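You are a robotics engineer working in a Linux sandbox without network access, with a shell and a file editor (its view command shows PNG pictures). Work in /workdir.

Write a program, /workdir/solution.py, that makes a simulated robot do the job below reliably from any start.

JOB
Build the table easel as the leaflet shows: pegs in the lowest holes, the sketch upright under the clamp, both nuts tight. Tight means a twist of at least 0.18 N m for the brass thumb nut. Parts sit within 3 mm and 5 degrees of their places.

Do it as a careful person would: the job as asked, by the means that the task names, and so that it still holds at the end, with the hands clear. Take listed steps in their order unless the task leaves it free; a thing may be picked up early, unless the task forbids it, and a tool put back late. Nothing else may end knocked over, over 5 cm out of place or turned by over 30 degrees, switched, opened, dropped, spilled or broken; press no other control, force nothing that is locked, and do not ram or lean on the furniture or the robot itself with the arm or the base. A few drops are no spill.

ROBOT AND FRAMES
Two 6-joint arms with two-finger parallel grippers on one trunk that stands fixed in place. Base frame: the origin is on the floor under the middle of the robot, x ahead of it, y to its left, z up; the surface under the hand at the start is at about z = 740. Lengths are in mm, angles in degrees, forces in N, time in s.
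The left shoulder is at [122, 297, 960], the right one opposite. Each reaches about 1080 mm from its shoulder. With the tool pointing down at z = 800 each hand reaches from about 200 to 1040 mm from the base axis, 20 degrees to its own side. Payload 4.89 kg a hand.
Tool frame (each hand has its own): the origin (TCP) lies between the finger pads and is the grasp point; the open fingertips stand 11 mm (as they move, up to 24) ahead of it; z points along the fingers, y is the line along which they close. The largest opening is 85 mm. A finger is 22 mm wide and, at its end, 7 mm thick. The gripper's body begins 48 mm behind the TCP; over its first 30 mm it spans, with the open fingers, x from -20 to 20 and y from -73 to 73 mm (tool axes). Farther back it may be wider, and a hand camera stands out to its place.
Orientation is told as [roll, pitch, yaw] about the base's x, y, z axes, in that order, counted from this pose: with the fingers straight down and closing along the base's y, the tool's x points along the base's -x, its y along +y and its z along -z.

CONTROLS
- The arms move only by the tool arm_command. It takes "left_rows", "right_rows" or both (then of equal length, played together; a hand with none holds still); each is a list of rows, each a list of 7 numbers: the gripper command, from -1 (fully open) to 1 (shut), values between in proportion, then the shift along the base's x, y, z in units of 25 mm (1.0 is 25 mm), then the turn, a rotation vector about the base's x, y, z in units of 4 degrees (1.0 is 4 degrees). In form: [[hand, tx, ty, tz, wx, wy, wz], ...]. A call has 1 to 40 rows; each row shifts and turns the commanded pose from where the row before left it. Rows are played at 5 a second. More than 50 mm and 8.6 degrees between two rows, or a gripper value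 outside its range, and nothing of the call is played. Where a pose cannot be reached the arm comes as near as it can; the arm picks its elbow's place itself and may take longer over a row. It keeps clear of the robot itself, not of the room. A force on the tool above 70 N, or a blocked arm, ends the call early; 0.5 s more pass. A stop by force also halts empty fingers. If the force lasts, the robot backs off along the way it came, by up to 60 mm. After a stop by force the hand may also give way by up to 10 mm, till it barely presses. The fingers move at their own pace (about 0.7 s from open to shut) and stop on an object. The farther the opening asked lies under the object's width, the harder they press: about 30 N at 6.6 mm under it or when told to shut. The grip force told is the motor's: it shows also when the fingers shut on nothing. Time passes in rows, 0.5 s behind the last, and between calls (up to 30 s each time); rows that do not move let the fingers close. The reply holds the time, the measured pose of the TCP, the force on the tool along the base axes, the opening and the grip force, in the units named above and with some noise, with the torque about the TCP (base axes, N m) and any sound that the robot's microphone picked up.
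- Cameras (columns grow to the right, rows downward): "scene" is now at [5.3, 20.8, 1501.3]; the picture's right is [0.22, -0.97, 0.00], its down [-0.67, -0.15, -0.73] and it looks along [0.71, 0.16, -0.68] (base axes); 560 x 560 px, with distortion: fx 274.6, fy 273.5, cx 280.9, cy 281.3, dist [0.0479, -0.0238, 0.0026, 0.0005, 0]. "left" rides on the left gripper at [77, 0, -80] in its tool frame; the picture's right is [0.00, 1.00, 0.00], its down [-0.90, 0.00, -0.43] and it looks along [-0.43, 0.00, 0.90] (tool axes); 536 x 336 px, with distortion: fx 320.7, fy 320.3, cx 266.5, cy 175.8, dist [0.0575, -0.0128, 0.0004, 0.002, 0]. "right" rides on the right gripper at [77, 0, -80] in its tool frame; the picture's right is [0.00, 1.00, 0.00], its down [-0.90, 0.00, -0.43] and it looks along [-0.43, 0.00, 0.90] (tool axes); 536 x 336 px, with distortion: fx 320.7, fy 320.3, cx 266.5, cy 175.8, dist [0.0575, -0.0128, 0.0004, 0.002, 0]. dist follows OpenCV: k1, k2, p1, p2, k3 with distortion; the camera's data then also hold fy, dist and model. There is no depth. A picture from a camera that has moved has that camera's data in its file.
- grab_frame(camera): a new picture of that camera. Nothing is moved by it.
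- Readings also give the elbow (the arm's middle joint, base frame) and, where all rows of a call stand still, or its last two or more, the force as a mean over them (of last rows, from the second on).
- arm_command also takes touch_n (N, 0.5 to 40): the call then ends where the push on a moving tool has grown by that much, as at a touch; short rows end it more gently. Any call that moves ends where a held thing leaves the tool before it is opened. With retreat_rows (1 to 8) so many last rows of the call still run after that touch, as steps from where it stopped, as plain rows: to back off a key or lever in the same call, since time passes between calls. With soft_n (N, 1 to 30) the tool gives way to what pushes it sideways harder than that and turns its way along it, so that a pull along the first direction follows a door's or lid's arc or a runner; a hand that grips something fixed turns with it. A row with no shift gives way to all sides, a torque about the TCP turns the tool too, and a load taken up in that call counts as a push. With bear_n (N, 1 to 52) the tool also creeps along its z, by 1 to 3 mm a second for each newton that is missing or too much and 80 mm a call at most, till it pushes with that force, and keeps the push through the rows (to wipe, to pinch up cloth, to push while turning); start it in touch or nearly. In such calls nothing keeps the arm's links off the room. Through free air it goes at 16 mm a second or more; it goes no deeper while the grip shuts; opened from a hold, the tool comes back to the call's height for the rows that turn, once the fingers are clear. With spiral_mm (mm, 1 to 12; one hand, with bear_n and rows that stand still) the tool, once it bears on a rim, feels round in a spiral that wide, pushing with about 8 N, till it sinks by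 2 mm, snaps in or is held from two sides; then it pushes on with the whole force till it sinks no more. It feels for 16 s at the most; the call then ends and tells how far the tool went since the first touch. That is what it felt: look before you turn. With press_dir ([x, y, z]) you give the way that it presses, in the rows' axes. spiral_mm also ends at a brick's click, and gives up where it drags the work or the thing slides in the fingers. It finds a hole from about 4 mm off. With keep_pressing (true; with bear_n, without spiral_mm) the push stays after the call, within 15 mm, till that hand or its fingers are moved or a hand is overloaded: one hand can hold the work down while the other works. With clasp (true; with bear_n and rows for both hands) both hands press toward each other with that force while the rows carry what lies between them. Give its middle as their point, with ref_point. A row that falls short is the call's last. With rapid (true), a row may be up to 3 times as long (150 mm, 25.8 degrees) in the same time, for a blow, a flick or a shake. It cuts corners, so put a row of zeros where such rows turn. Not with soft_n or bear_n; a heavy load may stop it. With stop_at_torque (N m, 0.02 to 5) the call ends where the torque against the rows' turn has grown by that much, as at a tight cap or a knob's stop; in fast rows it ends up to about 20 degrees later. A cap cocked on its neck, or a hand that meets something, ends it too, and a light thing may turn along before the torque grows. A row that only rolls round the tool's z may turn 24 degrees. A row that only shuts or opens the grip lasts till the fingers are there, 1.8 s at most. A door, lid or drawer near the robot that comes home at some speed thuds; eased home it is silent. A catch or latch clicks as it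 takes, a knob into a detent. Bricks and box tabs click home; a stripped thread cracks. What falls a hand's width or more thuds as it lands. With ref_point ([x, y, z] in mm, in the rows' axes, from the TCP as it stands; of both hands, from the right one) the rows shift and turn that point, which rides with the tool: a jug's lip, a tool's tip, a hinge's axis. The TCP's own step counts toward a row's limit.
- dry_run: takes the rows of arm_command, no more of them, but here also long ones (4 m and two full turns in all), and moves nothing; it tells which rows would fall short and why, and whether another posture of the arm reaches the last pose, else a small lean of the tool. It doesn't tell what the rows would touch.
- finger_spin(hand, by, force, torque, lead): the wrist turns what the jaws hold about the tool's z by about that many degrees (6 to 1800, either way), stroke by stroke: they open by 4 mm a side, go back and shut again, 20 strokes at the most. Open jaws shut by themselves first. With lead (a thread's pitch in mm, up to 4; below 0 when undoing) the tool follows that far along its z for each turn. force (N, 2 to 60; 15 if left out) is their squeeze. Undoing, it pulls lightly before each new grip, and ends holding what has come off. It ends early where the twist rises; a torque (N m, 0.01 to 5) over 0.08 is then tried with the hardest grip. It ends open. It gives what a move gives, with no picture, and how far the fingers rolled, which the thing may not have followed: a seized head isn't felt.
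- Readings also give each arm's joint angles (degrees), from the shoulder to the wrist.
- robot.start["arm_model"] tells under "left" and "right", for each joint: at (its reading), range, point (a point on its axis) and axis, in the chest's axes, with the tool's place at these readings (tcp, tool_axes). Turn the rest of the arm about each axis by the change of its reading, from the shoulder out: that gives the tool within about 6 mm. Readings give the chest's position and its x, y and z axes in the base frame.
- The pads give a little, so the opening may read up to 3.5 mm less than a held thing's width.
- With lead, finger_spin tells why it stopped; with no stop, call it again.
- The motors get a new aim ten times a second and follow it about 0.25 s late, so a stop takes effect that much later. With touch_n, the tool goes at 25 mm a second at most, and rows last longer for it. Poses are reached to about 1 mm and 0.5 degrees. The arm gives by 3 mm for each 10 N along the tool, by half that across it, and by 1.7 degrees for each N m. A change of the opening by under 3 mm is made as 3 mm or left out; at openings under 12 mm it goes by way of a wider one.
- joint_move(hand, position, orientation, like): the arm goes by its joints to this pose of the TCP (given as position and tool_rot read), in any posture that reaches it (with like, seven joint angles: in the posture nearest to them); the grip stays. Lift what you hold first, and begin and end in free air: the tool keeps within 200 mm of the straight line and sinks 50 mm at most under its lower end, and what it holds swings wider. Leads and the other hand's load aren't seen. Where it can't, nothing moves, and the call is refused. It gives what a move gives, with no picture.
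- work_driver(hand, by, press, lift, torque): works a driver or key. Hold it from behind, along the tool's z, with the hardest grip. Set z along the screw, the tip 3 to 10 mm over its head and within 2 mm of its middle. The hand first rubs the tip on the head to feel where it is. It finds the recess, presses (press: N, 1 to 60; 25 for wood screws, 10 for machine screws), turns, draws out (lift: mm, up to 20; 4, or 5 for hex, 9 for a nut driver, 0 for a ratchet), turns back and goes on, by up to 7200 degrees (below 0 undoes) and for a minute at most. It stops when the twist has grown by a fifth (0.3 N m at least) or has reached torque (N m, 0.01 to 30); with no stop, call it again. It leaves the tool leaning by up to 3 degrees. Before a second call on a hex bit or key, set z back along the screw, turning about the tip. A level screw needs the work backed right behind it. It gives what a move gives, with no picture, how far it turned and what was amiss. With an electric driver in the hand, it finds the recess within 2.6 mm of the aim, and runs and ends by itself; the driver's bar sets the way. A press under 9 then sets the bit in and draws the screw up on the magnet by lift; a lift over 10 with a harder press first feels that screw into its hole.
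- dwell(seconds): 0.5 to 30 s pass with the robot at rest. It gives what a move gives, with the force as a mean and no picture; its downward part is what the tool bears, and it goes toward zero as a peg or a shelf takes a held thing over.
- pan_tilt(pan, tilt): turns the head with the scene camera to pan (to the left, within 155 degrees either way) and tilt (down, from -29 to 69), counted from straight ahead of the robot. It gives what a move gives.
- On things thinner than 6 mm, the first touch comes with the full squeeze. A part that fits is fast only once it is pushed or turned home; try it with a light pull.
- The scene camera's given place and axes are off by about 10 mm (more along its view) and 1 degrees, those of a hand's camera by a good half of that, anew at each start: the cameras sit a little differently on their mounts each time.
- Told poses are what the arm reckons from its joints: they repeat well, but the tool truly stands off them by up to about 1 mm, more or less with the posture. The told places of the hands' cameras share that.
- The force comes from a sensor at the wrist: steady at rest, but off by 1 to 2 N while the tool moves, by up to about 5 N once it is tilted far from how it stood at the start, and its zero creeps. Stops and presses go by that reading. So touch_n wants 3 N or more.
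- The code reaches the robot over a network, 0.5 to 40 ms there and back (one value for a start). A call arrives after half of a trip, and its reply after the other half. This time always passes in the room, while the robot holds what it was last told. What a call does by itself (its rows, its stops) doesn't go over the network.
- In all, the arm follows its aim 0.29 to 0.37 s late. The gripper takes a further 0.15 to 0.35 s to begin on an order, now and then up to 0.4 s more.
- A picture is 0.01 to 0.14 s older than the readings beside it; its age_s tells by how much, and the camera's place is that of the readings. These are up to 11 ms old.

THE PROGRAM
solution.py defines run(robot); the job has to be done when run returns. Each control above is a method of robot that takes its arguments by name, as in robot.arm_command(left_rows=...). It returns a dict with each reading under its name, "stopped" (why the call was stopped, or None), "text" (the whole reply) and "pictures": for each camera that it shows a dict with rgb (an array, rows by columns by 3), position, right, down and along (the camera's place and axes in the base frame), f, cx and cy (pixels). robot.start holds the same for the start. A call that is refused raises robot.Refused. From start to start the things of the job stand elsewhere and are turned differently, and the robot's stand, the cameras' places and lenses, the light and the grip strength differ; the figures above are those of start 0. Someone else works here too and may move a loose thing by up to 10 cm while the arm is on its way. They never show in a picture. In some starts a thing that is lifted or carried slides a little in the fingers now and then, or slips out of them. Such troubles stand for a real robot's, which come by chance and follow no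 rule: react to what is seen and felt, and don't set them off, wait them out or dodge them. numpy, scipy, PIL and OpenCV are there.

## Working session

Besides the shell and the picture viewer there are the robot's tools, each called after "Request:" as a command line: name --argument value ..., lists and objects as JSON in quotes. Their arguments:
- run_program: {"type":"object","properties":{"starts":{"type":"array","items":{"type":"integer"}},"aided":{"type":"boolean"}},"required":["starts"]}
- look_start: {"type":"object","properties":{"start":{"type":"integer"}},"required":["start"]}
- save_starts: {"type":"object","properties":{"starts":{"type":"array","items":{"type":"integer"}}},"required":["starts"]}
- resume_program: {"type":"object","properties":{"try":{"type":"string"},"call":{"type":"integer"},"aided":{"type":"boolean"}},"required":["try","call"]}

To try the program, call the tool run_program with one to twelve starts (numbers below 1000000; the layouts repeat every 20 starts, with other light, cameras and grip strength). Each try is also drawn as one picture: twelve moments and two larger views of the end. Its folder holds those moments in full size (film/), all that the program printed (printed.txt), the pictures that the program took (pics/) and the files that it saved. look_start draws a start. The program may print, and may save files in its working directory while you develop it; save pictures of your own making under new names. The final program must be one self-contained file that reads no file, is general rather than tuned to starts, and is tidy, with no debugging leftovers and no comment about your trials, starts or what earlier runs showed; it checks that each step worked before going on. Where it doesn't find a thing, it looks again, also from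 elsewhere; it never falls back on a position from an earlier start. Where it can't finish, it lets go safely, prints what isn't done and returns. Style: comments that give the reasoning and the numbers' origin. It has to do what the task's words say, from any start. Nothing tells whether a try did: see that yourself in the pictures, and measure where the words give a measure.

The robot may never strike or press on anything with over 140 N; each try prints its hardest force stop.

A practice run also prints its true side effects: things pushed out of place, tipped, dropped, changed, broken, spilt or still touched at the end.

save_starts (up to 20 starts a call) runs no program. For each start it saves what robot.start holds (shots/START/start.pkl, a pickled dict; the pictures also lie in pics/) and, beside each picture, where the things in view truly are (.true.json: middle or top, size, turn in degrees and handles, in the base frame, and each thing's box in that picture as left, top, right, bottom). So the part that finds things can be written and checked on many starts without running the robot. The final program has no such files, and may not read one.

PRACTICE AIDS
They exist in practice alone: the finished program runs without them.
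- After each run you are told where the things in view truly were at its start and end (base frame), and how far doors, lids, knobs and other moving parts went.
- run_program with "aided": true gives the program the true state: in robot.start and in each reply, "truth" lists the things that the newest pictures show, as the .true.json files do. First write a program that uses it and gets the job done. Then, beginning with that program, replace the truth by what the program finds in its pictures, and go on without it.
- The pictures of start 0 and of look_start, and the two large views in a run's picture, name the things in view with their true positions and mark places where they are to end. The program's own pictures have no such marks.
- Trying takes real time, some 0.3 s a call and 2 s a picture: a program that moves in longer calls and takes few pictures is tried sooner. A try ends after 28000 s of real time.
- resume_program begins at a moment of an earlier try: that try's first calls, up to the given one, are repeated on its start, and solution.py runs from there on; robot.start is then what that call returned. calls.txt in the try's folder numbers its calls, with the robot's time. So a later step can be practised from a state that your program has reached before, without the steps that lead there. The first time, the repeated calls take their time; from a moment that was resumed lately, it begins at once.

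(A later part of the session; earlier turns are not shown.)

```bash
cd /workdir/dev; grep -c 'rows' /tmp/pa.txt /tmp/pb.txt; grep -i 'trouble\|fail\|error' /tmp/pa.txt /tmp/pb.txt | cut -c1-100; ls /workdir/runs | grep 030; export OMP_NUM_THREADS=1 OPENBLAS_NUM_THREADS=1; S=($(ls /workdir/runs/030_*/lies.pkl | sed 's/.*start\([0-9]*\).*/\1/')); (timeout 560 python3 t_hunt.py ${S[@]:0:4} > /tmp/ha.txt 2>&1 & timeout 560 python3 t_hunt.py ${S[@]:4} > /tmp/hb.txt 2>&1; wait); cut -c1-260 /tmp/ha.txt /tmp/hb.txt; python3 build.py
```

```text
/tmp/pa.txt:10
/tmp/pb.txt:10
030_start20
030_start22
030_start23
030_start25
030_start26
030_start27
030_start28
030_start29
030_start30
030_start31
20 ca0.68 >0.86 nu0.77 >0.87 nu0.76 >0.90 wa0.87 wa0.33 pe0.81 >0.90 pe0.72 >0.91  BAD washer z741 tilt0 (118,0) BAD canvas z764 tilt76 (0,104) missing ['washer'] elsewhere 4 46s
22 ca0.49 nu0.82 nu0.71 nu0.45 nu0.42 wa0.84 wa0.83 pe0.86  missing ['canvas', 'nut'] elsewhere 16 22s
23 cu0.78 >0.83 nu0.88 nu0.85 >0.90 wa0.94 >0.99 wa0.92 >0.97 pe0.79 pe0.69 >0.84  missing [] elsewhere 4 34s
25 ra0.77 >0.91 nu0.80 nu0.77 >0.82 wa0.89 >0.98 wa0.77 >0.90 pe0.67 pe0.32 pe0.31 pe0.31 pe0.00 >0.68 pe0.67 pe0.32 pe0.31 pe0.31 pe0.00 >0.59  missing ['peg'] elsewhere 19 420s
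26 up0.87 up0.86 >0.92 nu0.85 >0.84 nu0.82 >0.86 wa0.90 >0.98 wa0.90 >0.97 pe0.72 >0.86 pe0.69 >0.80  missing [] elsewhere 2 47s
27 cu0.77 >0.80 nu0.82 >0.88 nu0.73 >0.83 wa0.83 >0.94 wa0.52 >0.90 pe0.78 >0.84 pe0.75 pe0.36 pe0.30 pe0.00  missing ['peg'] elsewhere 8 38s
28 cu0.84 >0.82 nu0.81 >0.89 nu0.70 >0.83 wa0.82 wa0.81 >0.82 pe0.86 >0.85 pe0.78  missing [] elsewhere 4 31s
29 nu0.85 >0.90 nu0.83 >0.83 wa0.91 wa0.78 >0.99 pe0.80 pe0.75 >0.90  missing [] elsewhere 4 25s
30 cu0.77 >0.87 nu0.79 >0.86 nu0.61 >0.77 wa0.93 wa0.76 >0.90 pe0.78 >0.89 pe0.70 pe0.38 pe0.36 pe0.36 pe0.00  missing ['peg'] elsewhere 12 29s
31 ra0.86 >0.96 nu0.77 >0.86 nu0.68 >0.28 nu0.42 >0.23 wa0.87 >0.99 wa0.80 >0.93 pe0.83 >0.88 pe0.68 pe0.43 pe0.31 pe0.00  BAD nut z7 tilt180 (740,0) missing ['nut', 'peg'] elsewhere 8 29s
2122 lines
```

```bash
cd /workdir/dev && python3 build.py && wc -l /workdir/solution.py p*.py x_dev.py && python3 -c "import ast;ast.parse(open('/workdir/solution.py').read())" && ls /workdir/runs | tail -5; df -h /workdir | tail -1
```

```text
2122 lines
  2122 /workdir/solution.py
    90 p1_geometry.py
    99 p2_shapes.py
   156 p3_parts.py
   151 p4_fit.py
   209 p5_arm.py
   171 p6_room.py
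   254 p7_sight.py
   275 p8_hands.py
   678 p9_job.py
    33 x_dev.py
  4238 total
034_start66
034_start67
034_start68
034_start69
034_start70
/dev/vda        252G  5.0G   77G   7% /
```

```bash
cd /workdir/dev && cat p9_job.py
```

```text
# ---------------------------------------------------------------------------
# The job.
# ---------------------------------------------------------------------------
# The leaflet's steps: each part, and its place in the base's frame.
STEPS = [("upright", FEET @ shift(side * SPAN)) for side in (1, -1)]
STEPS += [("peg", EASEL @ shift(side * SPAN, 8, LOW_HOLE) @ rx(90)) for side in (-1, 1)]
STEPS += [("ledge", EASEL @ shift(0, 0, LEDGE_Z)),
          ("canvas", EASEL @ shift(0, -16.5, LEDGE_Z + BOARD)),
          ("clamp", EASEL @ shift(0, 0, LEDGE_Z + BOARD + CANVAS[2])),
          ("rail", EASEL @ shift(0, 0, POST))]
STEPS += [(kind, EASEL @ shift(side * SPAN, 0, POST + BOARD + z)) for kind, z in (("washer", 0), ("nut", 2)) for side in (-1, 1)]
STEPS += [("cup", RECESS @ shift(0, 0, -11))]
COUNTS = collections.Counter(kind for kind, _ in STEPS)
MOVABLE = list(COUNTS)
LIGHT = ("upright", "peg", "ledge", "clamp", "rail", "cup")     # these may be laid aside

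# How a part goes home along its own z. gates: how far from its place it must pass a rim, the
# first where it meets its mates; stop: how far from its place the fingers must leave it;
# push: the force that shows that it is home, in N; looks: where it is held while the camera
# measures the mates, as (lengthwise, towards the front, over the first gate). A board hides
# what is under it, so it is held aside, and lengthwise once so that the far stud shows too.
# retreat: how far the hand backs straight off afterwards; at the top it has little reach left.
Fitting = collections.namedtuple("Fitting", "gates stop push looks retreat", defaults=[45])
FITTINGS = {
    "upright": Fitting([SOCKET_DEPTH], 0, 20, [(0, 0, 25), (0, 0, 5)]),
    "peg": Fitting([16], 0, 26, [(0, 0, 25), (0, 0, 5)]),
    "ledge": Fitting([STUD_TIP - LEDGE_Z, POST - LEDGE_Z], 0, 5, [(0, 42, 25)]),
    "canvas": Fitting([6], 0, 3, [(0, 15, 25)]),
    "clamp": Fitting([49, 21, 6], 0, 6, [(0, 55, 25), (70, 55, 25)]),
    "rail": Fitting([STUD_TIP - POST], 0, 6, [(0, 40, 25), (70, 40, 25)]),
    "washer": Fitting([10], 5.3, 3, [(0, 0, 27), (0, 25, 14), (0, -25, 14)], 32),
    "nut": Fitting([8], 5.3, 3, [(0, 0, 27), (0, 25, 14), (0, -25, 14)], 30),
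    "cup": Fitting([11, 7], 0, 9, [(0, 0, 40)]),
}
# Where a part is tried again when it lands on a rim, in mm from the first aim. The narrowest
# lead-in, a stud's, catches it from 1.2 mm off, so these leave no gaps.
PROBES = [(0, 0)] + [(1.9 * np.cos(a), 1.9 * np.sin(a)) for a in np.radians([0, 180, 60, 240, 120, 300])]

# The camera's x, y (to the arm's own side) and height over the table, the tool's pitch and
# yaw, and the opening. Together the two arms' views cover the table from several sides.
SURVEY = [(560, 420, 540, 15, 0, 85), (730, 400, 500, -5, 0, 50), (780, 440, 450, 5, -75, 85),
          (680, 90, 490, -5, 0, 85), (540, 70, 520, 15, 0, 50), (620, 40, 450, 5, 70, 85)]
# Close views of a thing: the tool's pitch and yaw, the distance for the base, and the opening.
CLOSE_UPS = [(0, 0, 400, 85), (-25, 70, 330, 60), (-30, 0, 280, 85), (-10, -45, 360, 60), (10, -90, 400, 85)]


class Job(Hands):
    def __init__(self, robot):
        super().__init__(robot)
        self.base = None
        self.doubted = set()    # kinds that a hand has had trouble with: they may lie any way
        self.flaws = []         # what is built in, but not as it should be

    def built(self, kinds=None):
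        return [t for t in self.things if t.place is not None and (kinds is None or t.kind in kinds)]

    def move_easel(self, move):
        for thing in self.built():
            thing.pose = move @ thing.pose

    def missing(self, kind):
        return COUNTS.get(kind, 1) - sum(t.kind == kind for t in self.things)

    # -- Looking ------------------------------------------------------------
    @contextlib.contextmanager
    def minding(self, things):
        """For a while, keep the arms clear of these too."""
        self.things += things
        try:
            yield
        finally:
            self.things = [t for t in self.things if t not in things]

    def tour(self, round_number):
        """Views of the whole table; each further round takes them from other places. What
        stands there may be unknown, so the arms stay over the canvas and the leaflet."""
        dx, dy, dyaw = ((0, 0, 0), (-50, 70, 25), (20, -70, -25))[round_number % 3]
        views = []
        with self.minding([Thing("unknown", shift(x, 0, self.table), plain_shape((depth, 1600, height)))
                           for x, depth, height in ((600, 400, 140), (1100, 640, 275))]):
            for arm in self.arms:
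                self.park(self.other(arm))
                for x, y, height, pitch, yaw, arm.opening in SURVEY:
                    tool = rz(arm.sign * (yaw + dyaw)) @ ry(pitch) @ DOWN
                    eye = np.array([x + dx, arm.sign * (y + dy), self.table + height])
                    views += self.view_from(arm, moved(tool, eye - (tool @ CAMERA)[:3, 3]))
        return views

    def view_from(self, arm, tool):
        """A list of one view, or of none if the arm cannot get there."""
        poses = self.route(arm, tool)
        return [] if poses is None or arm.play(poses) else [arm.look()]

    def close_ups(self, arm, centre, scale=1.0):
        self.park(self.other(arm))
        views = []
        for pitch, yaw, distance, arm.opening in CLOSE_UPS:
            tool = rz(-arm.sign * yaw) @ ry(pitch) @ DOWN
            views += self.view_from(arm, moved(tool, centre - apply(tool @ CAMERA, (0, 0, scale * distance))))
        return views

    def first_sight(self, views):
        """Learn the table's tints, and the cameras' mounts from the base, which way round
        ever its edges fit best."""
        for arm in self.arms:
            # The table top is the least red thing in view, and fills about half of it.
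            tints = np.vstack([v.tints()[~v.blind & (v.rgb[..., 0] < 250)] for v in views if v.arm is arm])
            arm.teal = np.median(tints[tints[:, 0] < np.percentile(tints[:, 0], 15) + 0.1], 0)

        def best(arm, guesses):
            results = []
            for guess in guesses:
                arm.mount = CAMERA
                results.append((*calibrate(arm, [v for v in views if v.arm is arm], guess), arm.mount))
            return max(results, key=lambda result: result[1], default=(None, 0, CAMERA))

        # A camera that sees little of the base may settle on wrong edges, so it starts once
        # more from where the other one has found it.
        guesses = [place @ under for _, place, under in Plan(views, self.table).candidates("base", False)]
        results = [best(arm, guesses) for arm in self.arms]
        surer = max(results, key=lambda result: result[1])
        results = [result if result is surer else max(result, best(arm, surer[:1]), key=lambda result: result[1])
                   for arm, result in zip(self.arms, results)] if guesses else results
        log("first sight", min(r[1] for r in results), [(untwist(inv(CAMERA) @ m), b[2, 3], e) for b, e, m in results])  #DEV
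        if min(edges for _, edges, _ in results) < 0.65 or gap(results[0][0], results[1][0])[0] > 10:
            raise Trouble("the base is not in sight")
        for arm, (_, _, mount) in zip(self.arms, results):
            arm.mount = mount
        for view in views:
            view.hang()
        self.table = np.mean([base[2, 3] for base, _, _ in results])
        self.base = Thing("base", surer[0])
        self.base.place = shift()
        self.things = [self.base]

    def survey(self, round_number):
        """Find the easel and all loose things anew: from afar those that lie as the kit is
        laid out, and then the others close up."""
        views = self.tour(round_number)
        if self.base is None:
            self.first_sight(views)
        plan = Plan(views, self.table)
        if self.top is None:
            self.top = plan.top
        self.find_easel(plan)
        self.things = self.built() + self.loose("holder")
        for thing in self.built():
            plan.strike_out(thing)
        for kind in (k for k in LOOKS if k not in self.doubted and LOOKS[k][0] != BRASS):
            for _ in range(self.missing(kind)):
                for merit, _, pose in plan.find(kind, self.solids())[:1]:
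                    log("  found", kind, "%.2f" % merit, pose[:3, 3], round(heading(pose[:3, 0])))  #DEV
                    # Of the leaflet, only the foot is sought by colour.
                    if merit > {"leaflet": 0.3, "block": 0.45}.get(kind, 0.6):
                        self.add(plan, kind, pose)
        for kind in (k for k in LOOKS if k in MOVABLE):
            while self.missing(kind) and self.hunt(plan, kind):
                pass

    def find_easel(self, plan):
        fits = []
        for guess in [self.base.pose] + [place @ under for _, place, under in plan.candidates("base", False)]:
            parts = [Thing(t.kind, guess @ t.place) for t in self.built()]
            move, edges = fit(plan.views, parts, guess, FROM_AFAR, (), (14, 8, 4, 2.5))
            fits.append((edges, move @ guess))
        edges, pose = max(fits, key=lambda found: found[0])
        log("  found easel", edges, pose[:3, 3])  #DEV
        if edges < 0.4:
            raise Trouble("the easel is not in sight")
        self.move_easel(pose @ inv(self.base.pose))

    def add(self, plan, kind, pose):
        """Take note of a found thing, and of those whose places go with it."""
        if kind == "block":     # its edges are the same both ways round, but not its brass
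            pose = max((pose, pose @ rz(180)), key=lambda T: sum(
                plan.brass(T @ seat) for seat in SEATS["nut"] + SEATS["washer"]))
        self.things = [t for t in self.things if not t.kind == kind == "holder"] + [Thing(kind, pose)]
        plan.strike_out(self.things[-1])
        if kind == "canvas" and 4 < pose[2, 3] - self.table < 12 and pose[2, 2] > 0.99:
            self.add(plan, "holder", moved(pose, (0, 0, -8)))
        for small, seat in ((k, pose @ seat) for k in SEATS for seat in SEATS[k] if kind == "block"):
            move, edges = fit(plan.views, [Thing(small, seat)], seat, (2, 2, 1e-3, 1e-3, 1e-3, 1e-3), self.solids())
            log("  seat", small, edges, plan.brass(seat))  #DEV
            seated = edges > 0.7 if small == "peg" else plan.brass(seat) > 0.35 and small not in self.doubted
            if seated and self.missing(small):
                self.add(plan, small, move @ seat)

    def hunt(self, plan, kind):
        """Look closely where the far views show something like a thing; True if it is one."""
        leads = [(merit, Thing(kind, pose), [moved(place, (0, 0, self.table - place[2, 3]))])
                 for merit, place, pose in plan.find(kind, self.solids(), anywhere=True)[:4] if merit > 0.3]
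        # A peg that lies on the block is as dark as it, and only its edges can show it.
        leads += [(0, Thing("block", t.pose), [t.pose @ shift(x, y) for x in range(-90, 91, 12) for y in range(-42, 43, 12)])
                  for t in self.loose("block") if kind == "peg"]
        for merit, suspect, places in leads:
            pose, views = suspect.pose, []
            arms = sorted(self.arms, key=lambda a: -a.sign * pose[1, 3])
            with self.minding([suspect]):
                for scale, arm in itertools.product((0.6 if suspect.kind in ROUND else 0.9, 1.15), arms):
                    if len(views) < 3:
                        views += self.close_ups(arm, suspect.middle(), scale)
            log("  hunt", kind, merit, suspect.middle(), len(views))  #DEV
            if len(views) > 1:
                merit, pose = locate(views, kind, places, self.solids())
                log("    close", merit, Thing(kind, pose).middle(), "tilt", np.degrees(np.arccos(pose[2, 2].clip(-1, 1))))  #DEV
                shot("hunt_" + kind, views[0], [Thing(kind, pose)], self.solids())  #DEV
            if merit > (0.62 if len(views) > 1 else 0.75):
                self.add(plan, kind, pose)
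                return True
        return False

    def measure(self):
        """Close views of the base fix each camera's mount more exactly than the far ones."""
        heights = []
        for arm in self.arms:
            views, mount = self.close_ups(arm, apply(self.base.pose, (0, 0, 30))), arm.mount
            pose, edges = calibrate(arm, views, self.base.pose, self.solids([self.base]))
            log("measure", arm.side, len(views), edges, untwist(inv(CAMERA) @ arm.mount), pose[:3, 3], heading(pose[:3, 0]))  #DEV
            if edges < 0.6:
                arm.mount = mount
                raise Trouble("the base is not where it was")
            self.base.pose = pose
            heights.append(pose[2, 3])
        for thing in self.things:
            thing.pose = moved(thing.pose, (0, 0, np.mean(heights) - (pose[2, 3] if thing is self.base else self.table)))
        self.table = np.mean(heights)

    # -- Planning -----------------------------------------------------------
    def station(self, goal, tool, fitting, look=(0, 0, 25)):
        """The tool's pose for one of a fitting's looks; tool is its pose in the part's frame."""
        lengthwise, aside, height = look
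        T = goal @ shift(0, 0, fitting.gates[0] + height) @ tool
        front = T[:3, 1] * (-1 if T[:3, 1] @ self.base.pose[:3, 1] > 0 else 1)
        return moved(T, aside * front + lengthwise * np.cross(T[:3, 1], goal[:3, 2]))

    def seatings(self, thing, place):
        """The arms and grips that can seat a thing, each with its best turn of the place."""
        fitting = FITTINGS[thing.kind]
        found = {}
        # The other hand holds the base against a peg, which it cannot if the arms cross.
        for arm in (a for a in self.arms if thing.kind != "peg" or a.sign * place[0, 3] < 0):
            obstacles = self.obstacles(arm, [thing], [self.other(arm).rest])

            def merit(goal, grip):
                way_in = [self.station(goal, grip.tool, fitting, fitting.looks[0])]
                way_in += [goal @ shift(0, 0, h) @ grip.tool for h in np.linspace(fitting.gates[0] + 8, fitting.stop, 4)]
                # A peg is seen best, and the hand is highest, with the camera straight above it.
                rolled = abs(way_in[0][2, 1]) if thing.kind == "peg" else 0
                if way_in[0][2, 2] > -0.3 or rolled > 0.6:
                    return -np.inf
                room = self.room_along(arm, way_in, obstacles, grip.width, close=True, enough=ENOUGH)
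                if room >= ENOUGH:
                    way_out = [way_in[-1] @ shift(0, 0, -d) for d in (0, 20, fitting.retreat)]
                    room = min(room, self.room_along(arm, way_out, obstacles, grip.width + 12, close=True))
                return min(room, AMPLE) - AMPLE + self.ease(arm, way_in[0]) - 12 * rolled if room >= ENOUGH else -np.inf

            known = {}      # many pairs of grip and turn put the tool in the same pose
< truncated lines 260-419 >
...kind in ROUND:
            mates = mates[:1]
        for mate in mates:
            # An upright may lean any way within its play, which is 3 mm at its top.
            pivot, sigma = (self.base.pose @ place, (1.5, 1.5, 1, 0.3, 0.3, 0.3)) if mate is self.base else \
                (mate.pose @ shift(0, 0, SOCKET_DEPTH / 2), (1.2, 1.2, 0.7, 0.6, 0.6, 0.3))
            move, edges = fit(views, [mate], pivot, sigma, self.solids([mate, thing]), (10, 5, 2.5))
            mate.pose = move @ mate.pose
            log("  mate", untwist(inv(pivot) @ move @ pivot), edges, "top", apply(inv(self.base.pose @ mate.place) @ mate.pose, (0, 0, POST)) - [0, 0, POST])  #DEV
        shot("line_" + thing.kind, views[-1], mates + [Thing(thing.kind, arm.pose @ thing.held)], self.solids(mates + [thing]))  #DEV
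        one, two = (t.pose @ inv(t.place) @ place for t in (mates[0], mates[-1]))
        return one @ twist(untwist(inv(one) @ two) / 2)

    def press(self, arm, goal, fitting, idle):
        """Go along the goal's z until the push is reached, in short steps at the gates, and
        give way to what pushes or twists the load aside. idle: the force and torque in free
        air. Returns how far the load then is from its place."""
        axes, drag, strains = goal[:3, :3], 0, 0
        for _ in range(80):
            load = arm.pose @ arm.load.held
            left = (inv(goal) @ load)[2, 3]
            force = (arm.force - idle[0]) @ axes
            torque = arm.torque - idle[1] + np.cross(arm.pose[:3, 3] - load[:3, 3], arm.force - idle[0]) / 1000
            log("    ", untwist(inv(goal) @ load), force, torque @ axes, arm.width)  #DEV
            # A snug part's drag is under 9 N at the first rim and grows by up to 2.5 N a mm.
            # At the end, 5 N more than the last drag show that the part is home.
            depth, at_end = fitting.gates[0] - 2 - left, left < fitting.stop + 1.5
            inside = depth > 0 and not at_end
            push = min(fitting.push, drag + 5 if at_end else 9 + 2.5 * max(depth, 0))
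            strains += force[2] > push
            if strains > (3 if inside and arm.load.kind == "upright" else 0) or left < fitting.stop - (6 if fitting.stop else 3):
                break
            if load[:3, 2] @ axes[:, 2] < np.cos(np.radians(4)):    # no fit has that much play: it rides on a rim
                break
            drag = max(force[2], 0) if inside else drag
            step = min(left - gate - 1 for gate in fitting.gates + [-1] if left > gate - 5)
            step = 0 if force[2] > push else np.clip(step, 2.5, np.clip(fitting.gates[0] / 4, 2.5, 18))
            # The arm bends by 0.15 mm a newton sideways; under 1.5 N and 0.08 N m the readings
            # are noise. A part that jams is eased by 4 degrees a N m, twice the arm's own give.
            give = np.where(np.abs(force[:2]) > 1.5, 0.15 * force[:2], 0)
            ease = np.clip(4 * torque, -0.8, 0.8) * (np.abs(torque) > 0.08) * (inside and force[2] > 3)
            about = shift(*load[:3, 3])
            aim = moved(about @ turn(ease) @ inv(about) @ arm.aim, axes @ [*give, -step])
            stopped = arm.line(aim, 4.5, touch_n=push + 4)
            if stopped:
                log("    stopped", stopped, arm.force)  #DEV
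                strains += 1
        return (inv(goal) @ arm.pose @ arm.load.held)[2, 3]

    def insert(self, arm, goal, fitting):
        """Press the load home; where it lands on a rim, lift it and try beside that spot."""
        thing, height = arm.load, fitting.gates[0] + 2
        for tries, (dx, dy) in enumerate(PROBES):
            across = arm.pose[:3, 1]
            aim = moved(goal, dx * np.cross(goal[:3, 2], across) + dy * across)
            arm.settle(aim @ shift(0, 0, height) @ inv(thing.held))
            left = self.press(arm, aim, fitting, (arm.force, arm.torque))
            # Heights are good to 1.5 mm, so the same one again and again may well be the end.
            if left < fitting.stop + 2.5 + 0.2 * tries:
                return
            log("  stuck", dx, dy, left)  #DEV
            height = left + 3
            if min(abs(left - gate) for gate in fitting.gates) > 4.5:
                break
            arm.line(moved(arm.pose, 3 * goal[:3, 2]))
        # A board that is well on the uprights is left to settle: pulled, it would take them along.
        if thing.kind not in ("ledge", "clamp") or left > fitting.gates[1] - 4.5:
            raise Trouble("the %s sticks %.0f mm short of its place" % (thing.kind, left))

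    def drive(self, arm, goal, fitting):
        """Press a peg in. Its hole catches it from 0.7 mm off only, finer than the arm steps,
        so from the rim it is felt in. Once 5 mm deep, it holds by itself."""
        arm.settle(goal @ shift(0, 0, fitting.gates[0] + 2) @ inv(arm.load.held))
        idle = arm.force, arm.torque
        if self.press(arm, goal, fitting, idle) > fitting.gates[0] - 5:
            felt = arm.play([arm.aim] * 5, bear_n=8, spiral_mm=3.5, press_dir=[float(v) for v in -goal[:3, 2]])
            log("  spiral", untwist(inv(goal) @ arm.pose @ arm.load.held), arm.force - idle[0])  #DEV
            if "sank" not in str(felt) or self.press(arm, goal, fitting, idle) > fitting.gates[0] - 5:
                raise Trouble("the peg does not find its hole")

    def poke(self, arm, peg):
        """Push a peg on with the shut fingers' foremost corner. It may take 15 N, and at
        about that it slides in a weak grip."""
        axis, start = peg[:3, 2], arm.aim
        corner = apply(start, (-10 * np.sign(start[:3, 0] @ axis), 0, 23))
        before = moved(start, apply(peg, (0, 0, 48 + 6)) - corner)
        arm.line(moved(start, 12 * axis))
        arm.jaws(0)
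        if not arm.line(before, 5, touch_n=6):
            arm.line(moved(before, -30 * axis), 1.2, touch_n=20)
        log("  poked", untwist(inv(before) @ arm.pose), arm.force)  #DEV
        arm.line(moved(arm.pose, 14 * axis), 8)
        arm.line(moved(start, 12 * axis), 8)
        arm.jaws(26)

    def approach(self, arm, place):
        """Bring the load before its place, and return the pose that it is to end in."""
        thing, fitting = arm.load, FITTINGS[arm.load.kind]
        goal, views = self.base.pose @ place, []

        def station(*look):
            return self.station(goal, inv(thing.held), fitting, *look)

        self.travel(arm, station(fitting.looks[0]))
        if thing.kind == "peg":
            home = goal @ inv(thing.held)
            self.brace(self.other(arm), [station(), goal @ shift(0, 0, -15) @ inv(thing.held), home @ shift(0, 0, -fitting.retreat)])
        goal = self.line_up(arm, place, views)
        arm.way_out = station()
        for look in fitting.looks[1:]:
            poses = between(arm.aim, station(look), 12)
            if self.room_along(arm, poses, self.obstacles(arm), close=True) > ENOUGH and not arm.play(poses + poses[-1:]):
                goal = self.line_up(arm, place, views)
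        if any(fitting.looks[-1][:2]):
            arm.line(station((0, 0, 10)), 12)
        return goal

    def inspect(self, arm, thing, goal):
        """The pose that a part was to end in, and how far it stands out of it now that it is
        let go, by a new picture; if that does not show it, by pictures from other sides too."""
        thing.pose, views = goal, [arm.look()]
        if thing.kind == "peg":     # the push may have moved the base
            thing.pose = goal = self.sight_easel(views) @ goal
        for look_again in (False, True):
            if look_again:
                self.other(arm).back_out()
                views += self.close_ups(arm, thing.middle())
            pivot = goal @ shift(0, 0, thing.hull()[:, 2].mean())
            trials = [(height, *fit(views, [Thing(thing.kind, goal @ shift(0, 0, height))], pivot, (2, 2, 3, 1, 1, 1), self.solids([thing])))
                      for height in (0, 5, 10)]
            height, move, edges = max(trials, key=lambda trial: trial[2] - 0.02 * trial[0])
            found = move @ goal @ shift(0, 0, height)
            log("  result", untwist(inv(goal) @ found), edges, [round(float(t[2]), 2) for t in trials])  #DEV
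            shot("done_" + thing.kind, views[0], [t for t in self.built() if t is not thing] + [Thing(thing.kind, found)])  #DEV
            if edges > 0.45:
                return goal, (inv(goal) @ found)[2, 3]
        raise Trouble("the %s is not seen in its place" % thing.kind)

    def finish(self, arm, goal, fitting):
        """Tighten the load if it is a nut, else take the push off it, and let go.
        Returns False for a nut that is not tight."""
        tight = arm.load.kind != "nut" or self.screw(arm, goal)
        if arm.load.kind != "nut":
            arm.line(moved(arm.pose, goal[:3, 2] * 0.5))
        self.let_go(arm, arm.pose @ shift(0, 0, -fitting.retreat))
        return tight

    def seat(self, arm, place):
        """Build the load in and let go. One that then shows short of its place is pressed
        on where it is. Pictures tell that to 1.5 mm for a peg, else to 2.5 mm."""
        thing, fitting, helper = arm.load, FITTINGS[arm.load.kind], self.other(arm)
        goal = self.approach(arm, place)
        (self.drive if thing.kind == "peg" else self.insert)(arm, goal, fitting)
        held = thing.held
        tight = self.finish(arm, goal, fitting)
        for last in (False, False, True):
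            goal, proud = self.inspect(arm, thing, goal)
            found = goal @ shift(0, 0, max(proud, 0))
            # A washer that hangs on its stud's thread is run down by the nut.
            home = tight and proud < {"peg": 1.5, "washer": np.inf}.get(thing.kind, 2.5)
            if home or last or gap(arm.aim, found @ inv(held))[0] > fitting.retreat + 30:
                break
            log("  AGAIN", proud, tight)  #DEV
            arm.way_out = arm.aim
            if thing.kind == "peg":
                self.poke(arm, found)
            elif not arm.line(found @ inv(held), 5, touch_n=6):
                arm.jaws(0)
                arm.load, thing.held = thing, held
                if thing.kind != "nut":
                    self.press(arm, goal, fitting._replace(push=fitting.push + 4), (arm.force, arm.torque))
                tight = self.finish(arm, goal, fitting)
            arm.back_out()
        if not tight or (proud > 3 and not home):
            self.flaws.append("a %s is %s" % (thing.kind, "%.0f mm short of its place" % proud if tight else "not tight"))
        thing.place = EASEL @ inv(FEET) @ place if thing.kind == "upright" else place
        for part in self.built():
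            part.pose = self.base.pose @ part.place
        helper.back_out()
        self.park(helper)

    def screw(self, arm, goal):
        """The stud's pitch is 1 mm, so the nut takes six turns. It is tightened to 0.28 N m,
        which leaves the sensor's 0.03 N m of noise three times over the 0.18 asked for.
        Returns whether that twist was reached with the nut down on its washer."""
        by = 1800
        for _ in range(8):
            stopped = arm.read(arm.robot.finger_spin(hand=arm.side, by=by, force=20, torque=0.28, lead=float(np.sign(by))))["stopped"]
            arm.aim = arm.pose
            left = (inv(goal) @ arm.pose @ arm.load.held)[2, 3]
            log("    spin", by, left, arm.width, arm.force, arm.torque)  #DEV
            if by > 0 and left < 3 and "rose to the torque asked" in str(stopped):
                return True
            if left < -5:
                break
            # A nut that binds high on its stud sits askew; a turn back frees it.
            by = -360 if stopped and by > 0 and left >= 3 else 1800
        return False

    # -- After a mishap -----------------------------------------------------
    def clear_hands(self):
        """Back out of close quarters, and put down what a hand still holds."""
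        for arm in self.arms:
            if arm.lost:        # it is taken to lie under the hand until it is found again
                self.solids()
                thing, arm.load, arm.lost = arm.load, None, False
                thing.pose = moved(thing.pose, (0, 0, self.table - thing.outline()[:, 2].min()))
            if not arm.load and arm.opening == 0 and arm.width > 1:
                arm.jaws(arm.width + 12)
            arm.back_out()
        for arm in self.arms:
            if arm.load:
                self.park(self.other(arm))
                self.put_away(arm)

    def put_away(self, arm):
        """Set the load down as it lay before: where it came from, or on the bare table."""
        thing, hold = arm.load, arm.hold
        stand_in = Thing(thing.kind, hold.source)
        spots = itertools.chain([hold.source] * (thing.kind != "canvas"), self.free_spots(stand_in, [self.base.footprint(40)]))
        tried = []
        for spot in itertools.islice(spots, 400):
            if len(tried) < 3 and all(gap(spot, other)[0] > 80 for other in tried) and self.holds(thing, spot, [hold]):
                if self.set_down(arm, spot, doubt=True):
                    return
                tried.append(spot)
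        raise Trouble("there is no room to put the %s down" % thing.kind)


def run(robot):
    job = Job(robot)
    tasks = [("setting the base", job.place_base), ("measuring", job.measure), ("making room", job.prepare)]
    tasks += [("fitting the " + kind, functools.partial(job.build, kind, place)) for kind, place in STEPS]
    troubles, unsure = [], True
    DEV["W"], total = job, len(tasks)  #DEV
    if RESUME: del tasks[:restore(job, pickle.loads(base64.b64decode(RESUME)))]; unsure = False  #DEV
    while tasks and troubles.count(tasks[0]) < 6:
        try:
            if unsure:
                job.clear_hands()
                job.survey(len(troubles))
                unsure = False
                checkpoint(job, total - len(tasks))  #DEV
            tasks[0][1]()
            del tasks[0]
            checkpoint(job, total - len(tasks))  #DEV
            if total - len(tasks) >= STOP: return  #DEV
        except Exception as trouble:    # whatever it is, the remedy is to free the hands and look anew
            print("While %s: %s." % (tasks[0][0], trouble))
            log("TROUBLE", trouble, "" if isinstance(trouble, Trouble) else __import__("traceback").format_exc()); [shot("trouble", a.look(), [t for t in job.things if t.kind in SHAPES]) for a in job.arms if gap(a.pose, a.rest)[0] > 30]  #DEV
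            if STRICT: return  #DEV
            troubles, unsure = troubles + tasks[:1], True
            job.doubted.add(job.latest)
    for last_step in [job.clear_hands] + [functools.partial(job.park, arm) for arm in job.arms]:
        try:
            last_step()
        except (Trouble, robot.Refused) as trouble:
            print("While clearing the hands: %s." % trouble)
    undone = job.flaws + [name for name, _ in tasks]
    print("Not done: %s." % "; ".join(undone) if undone else "The easel is built.")
```

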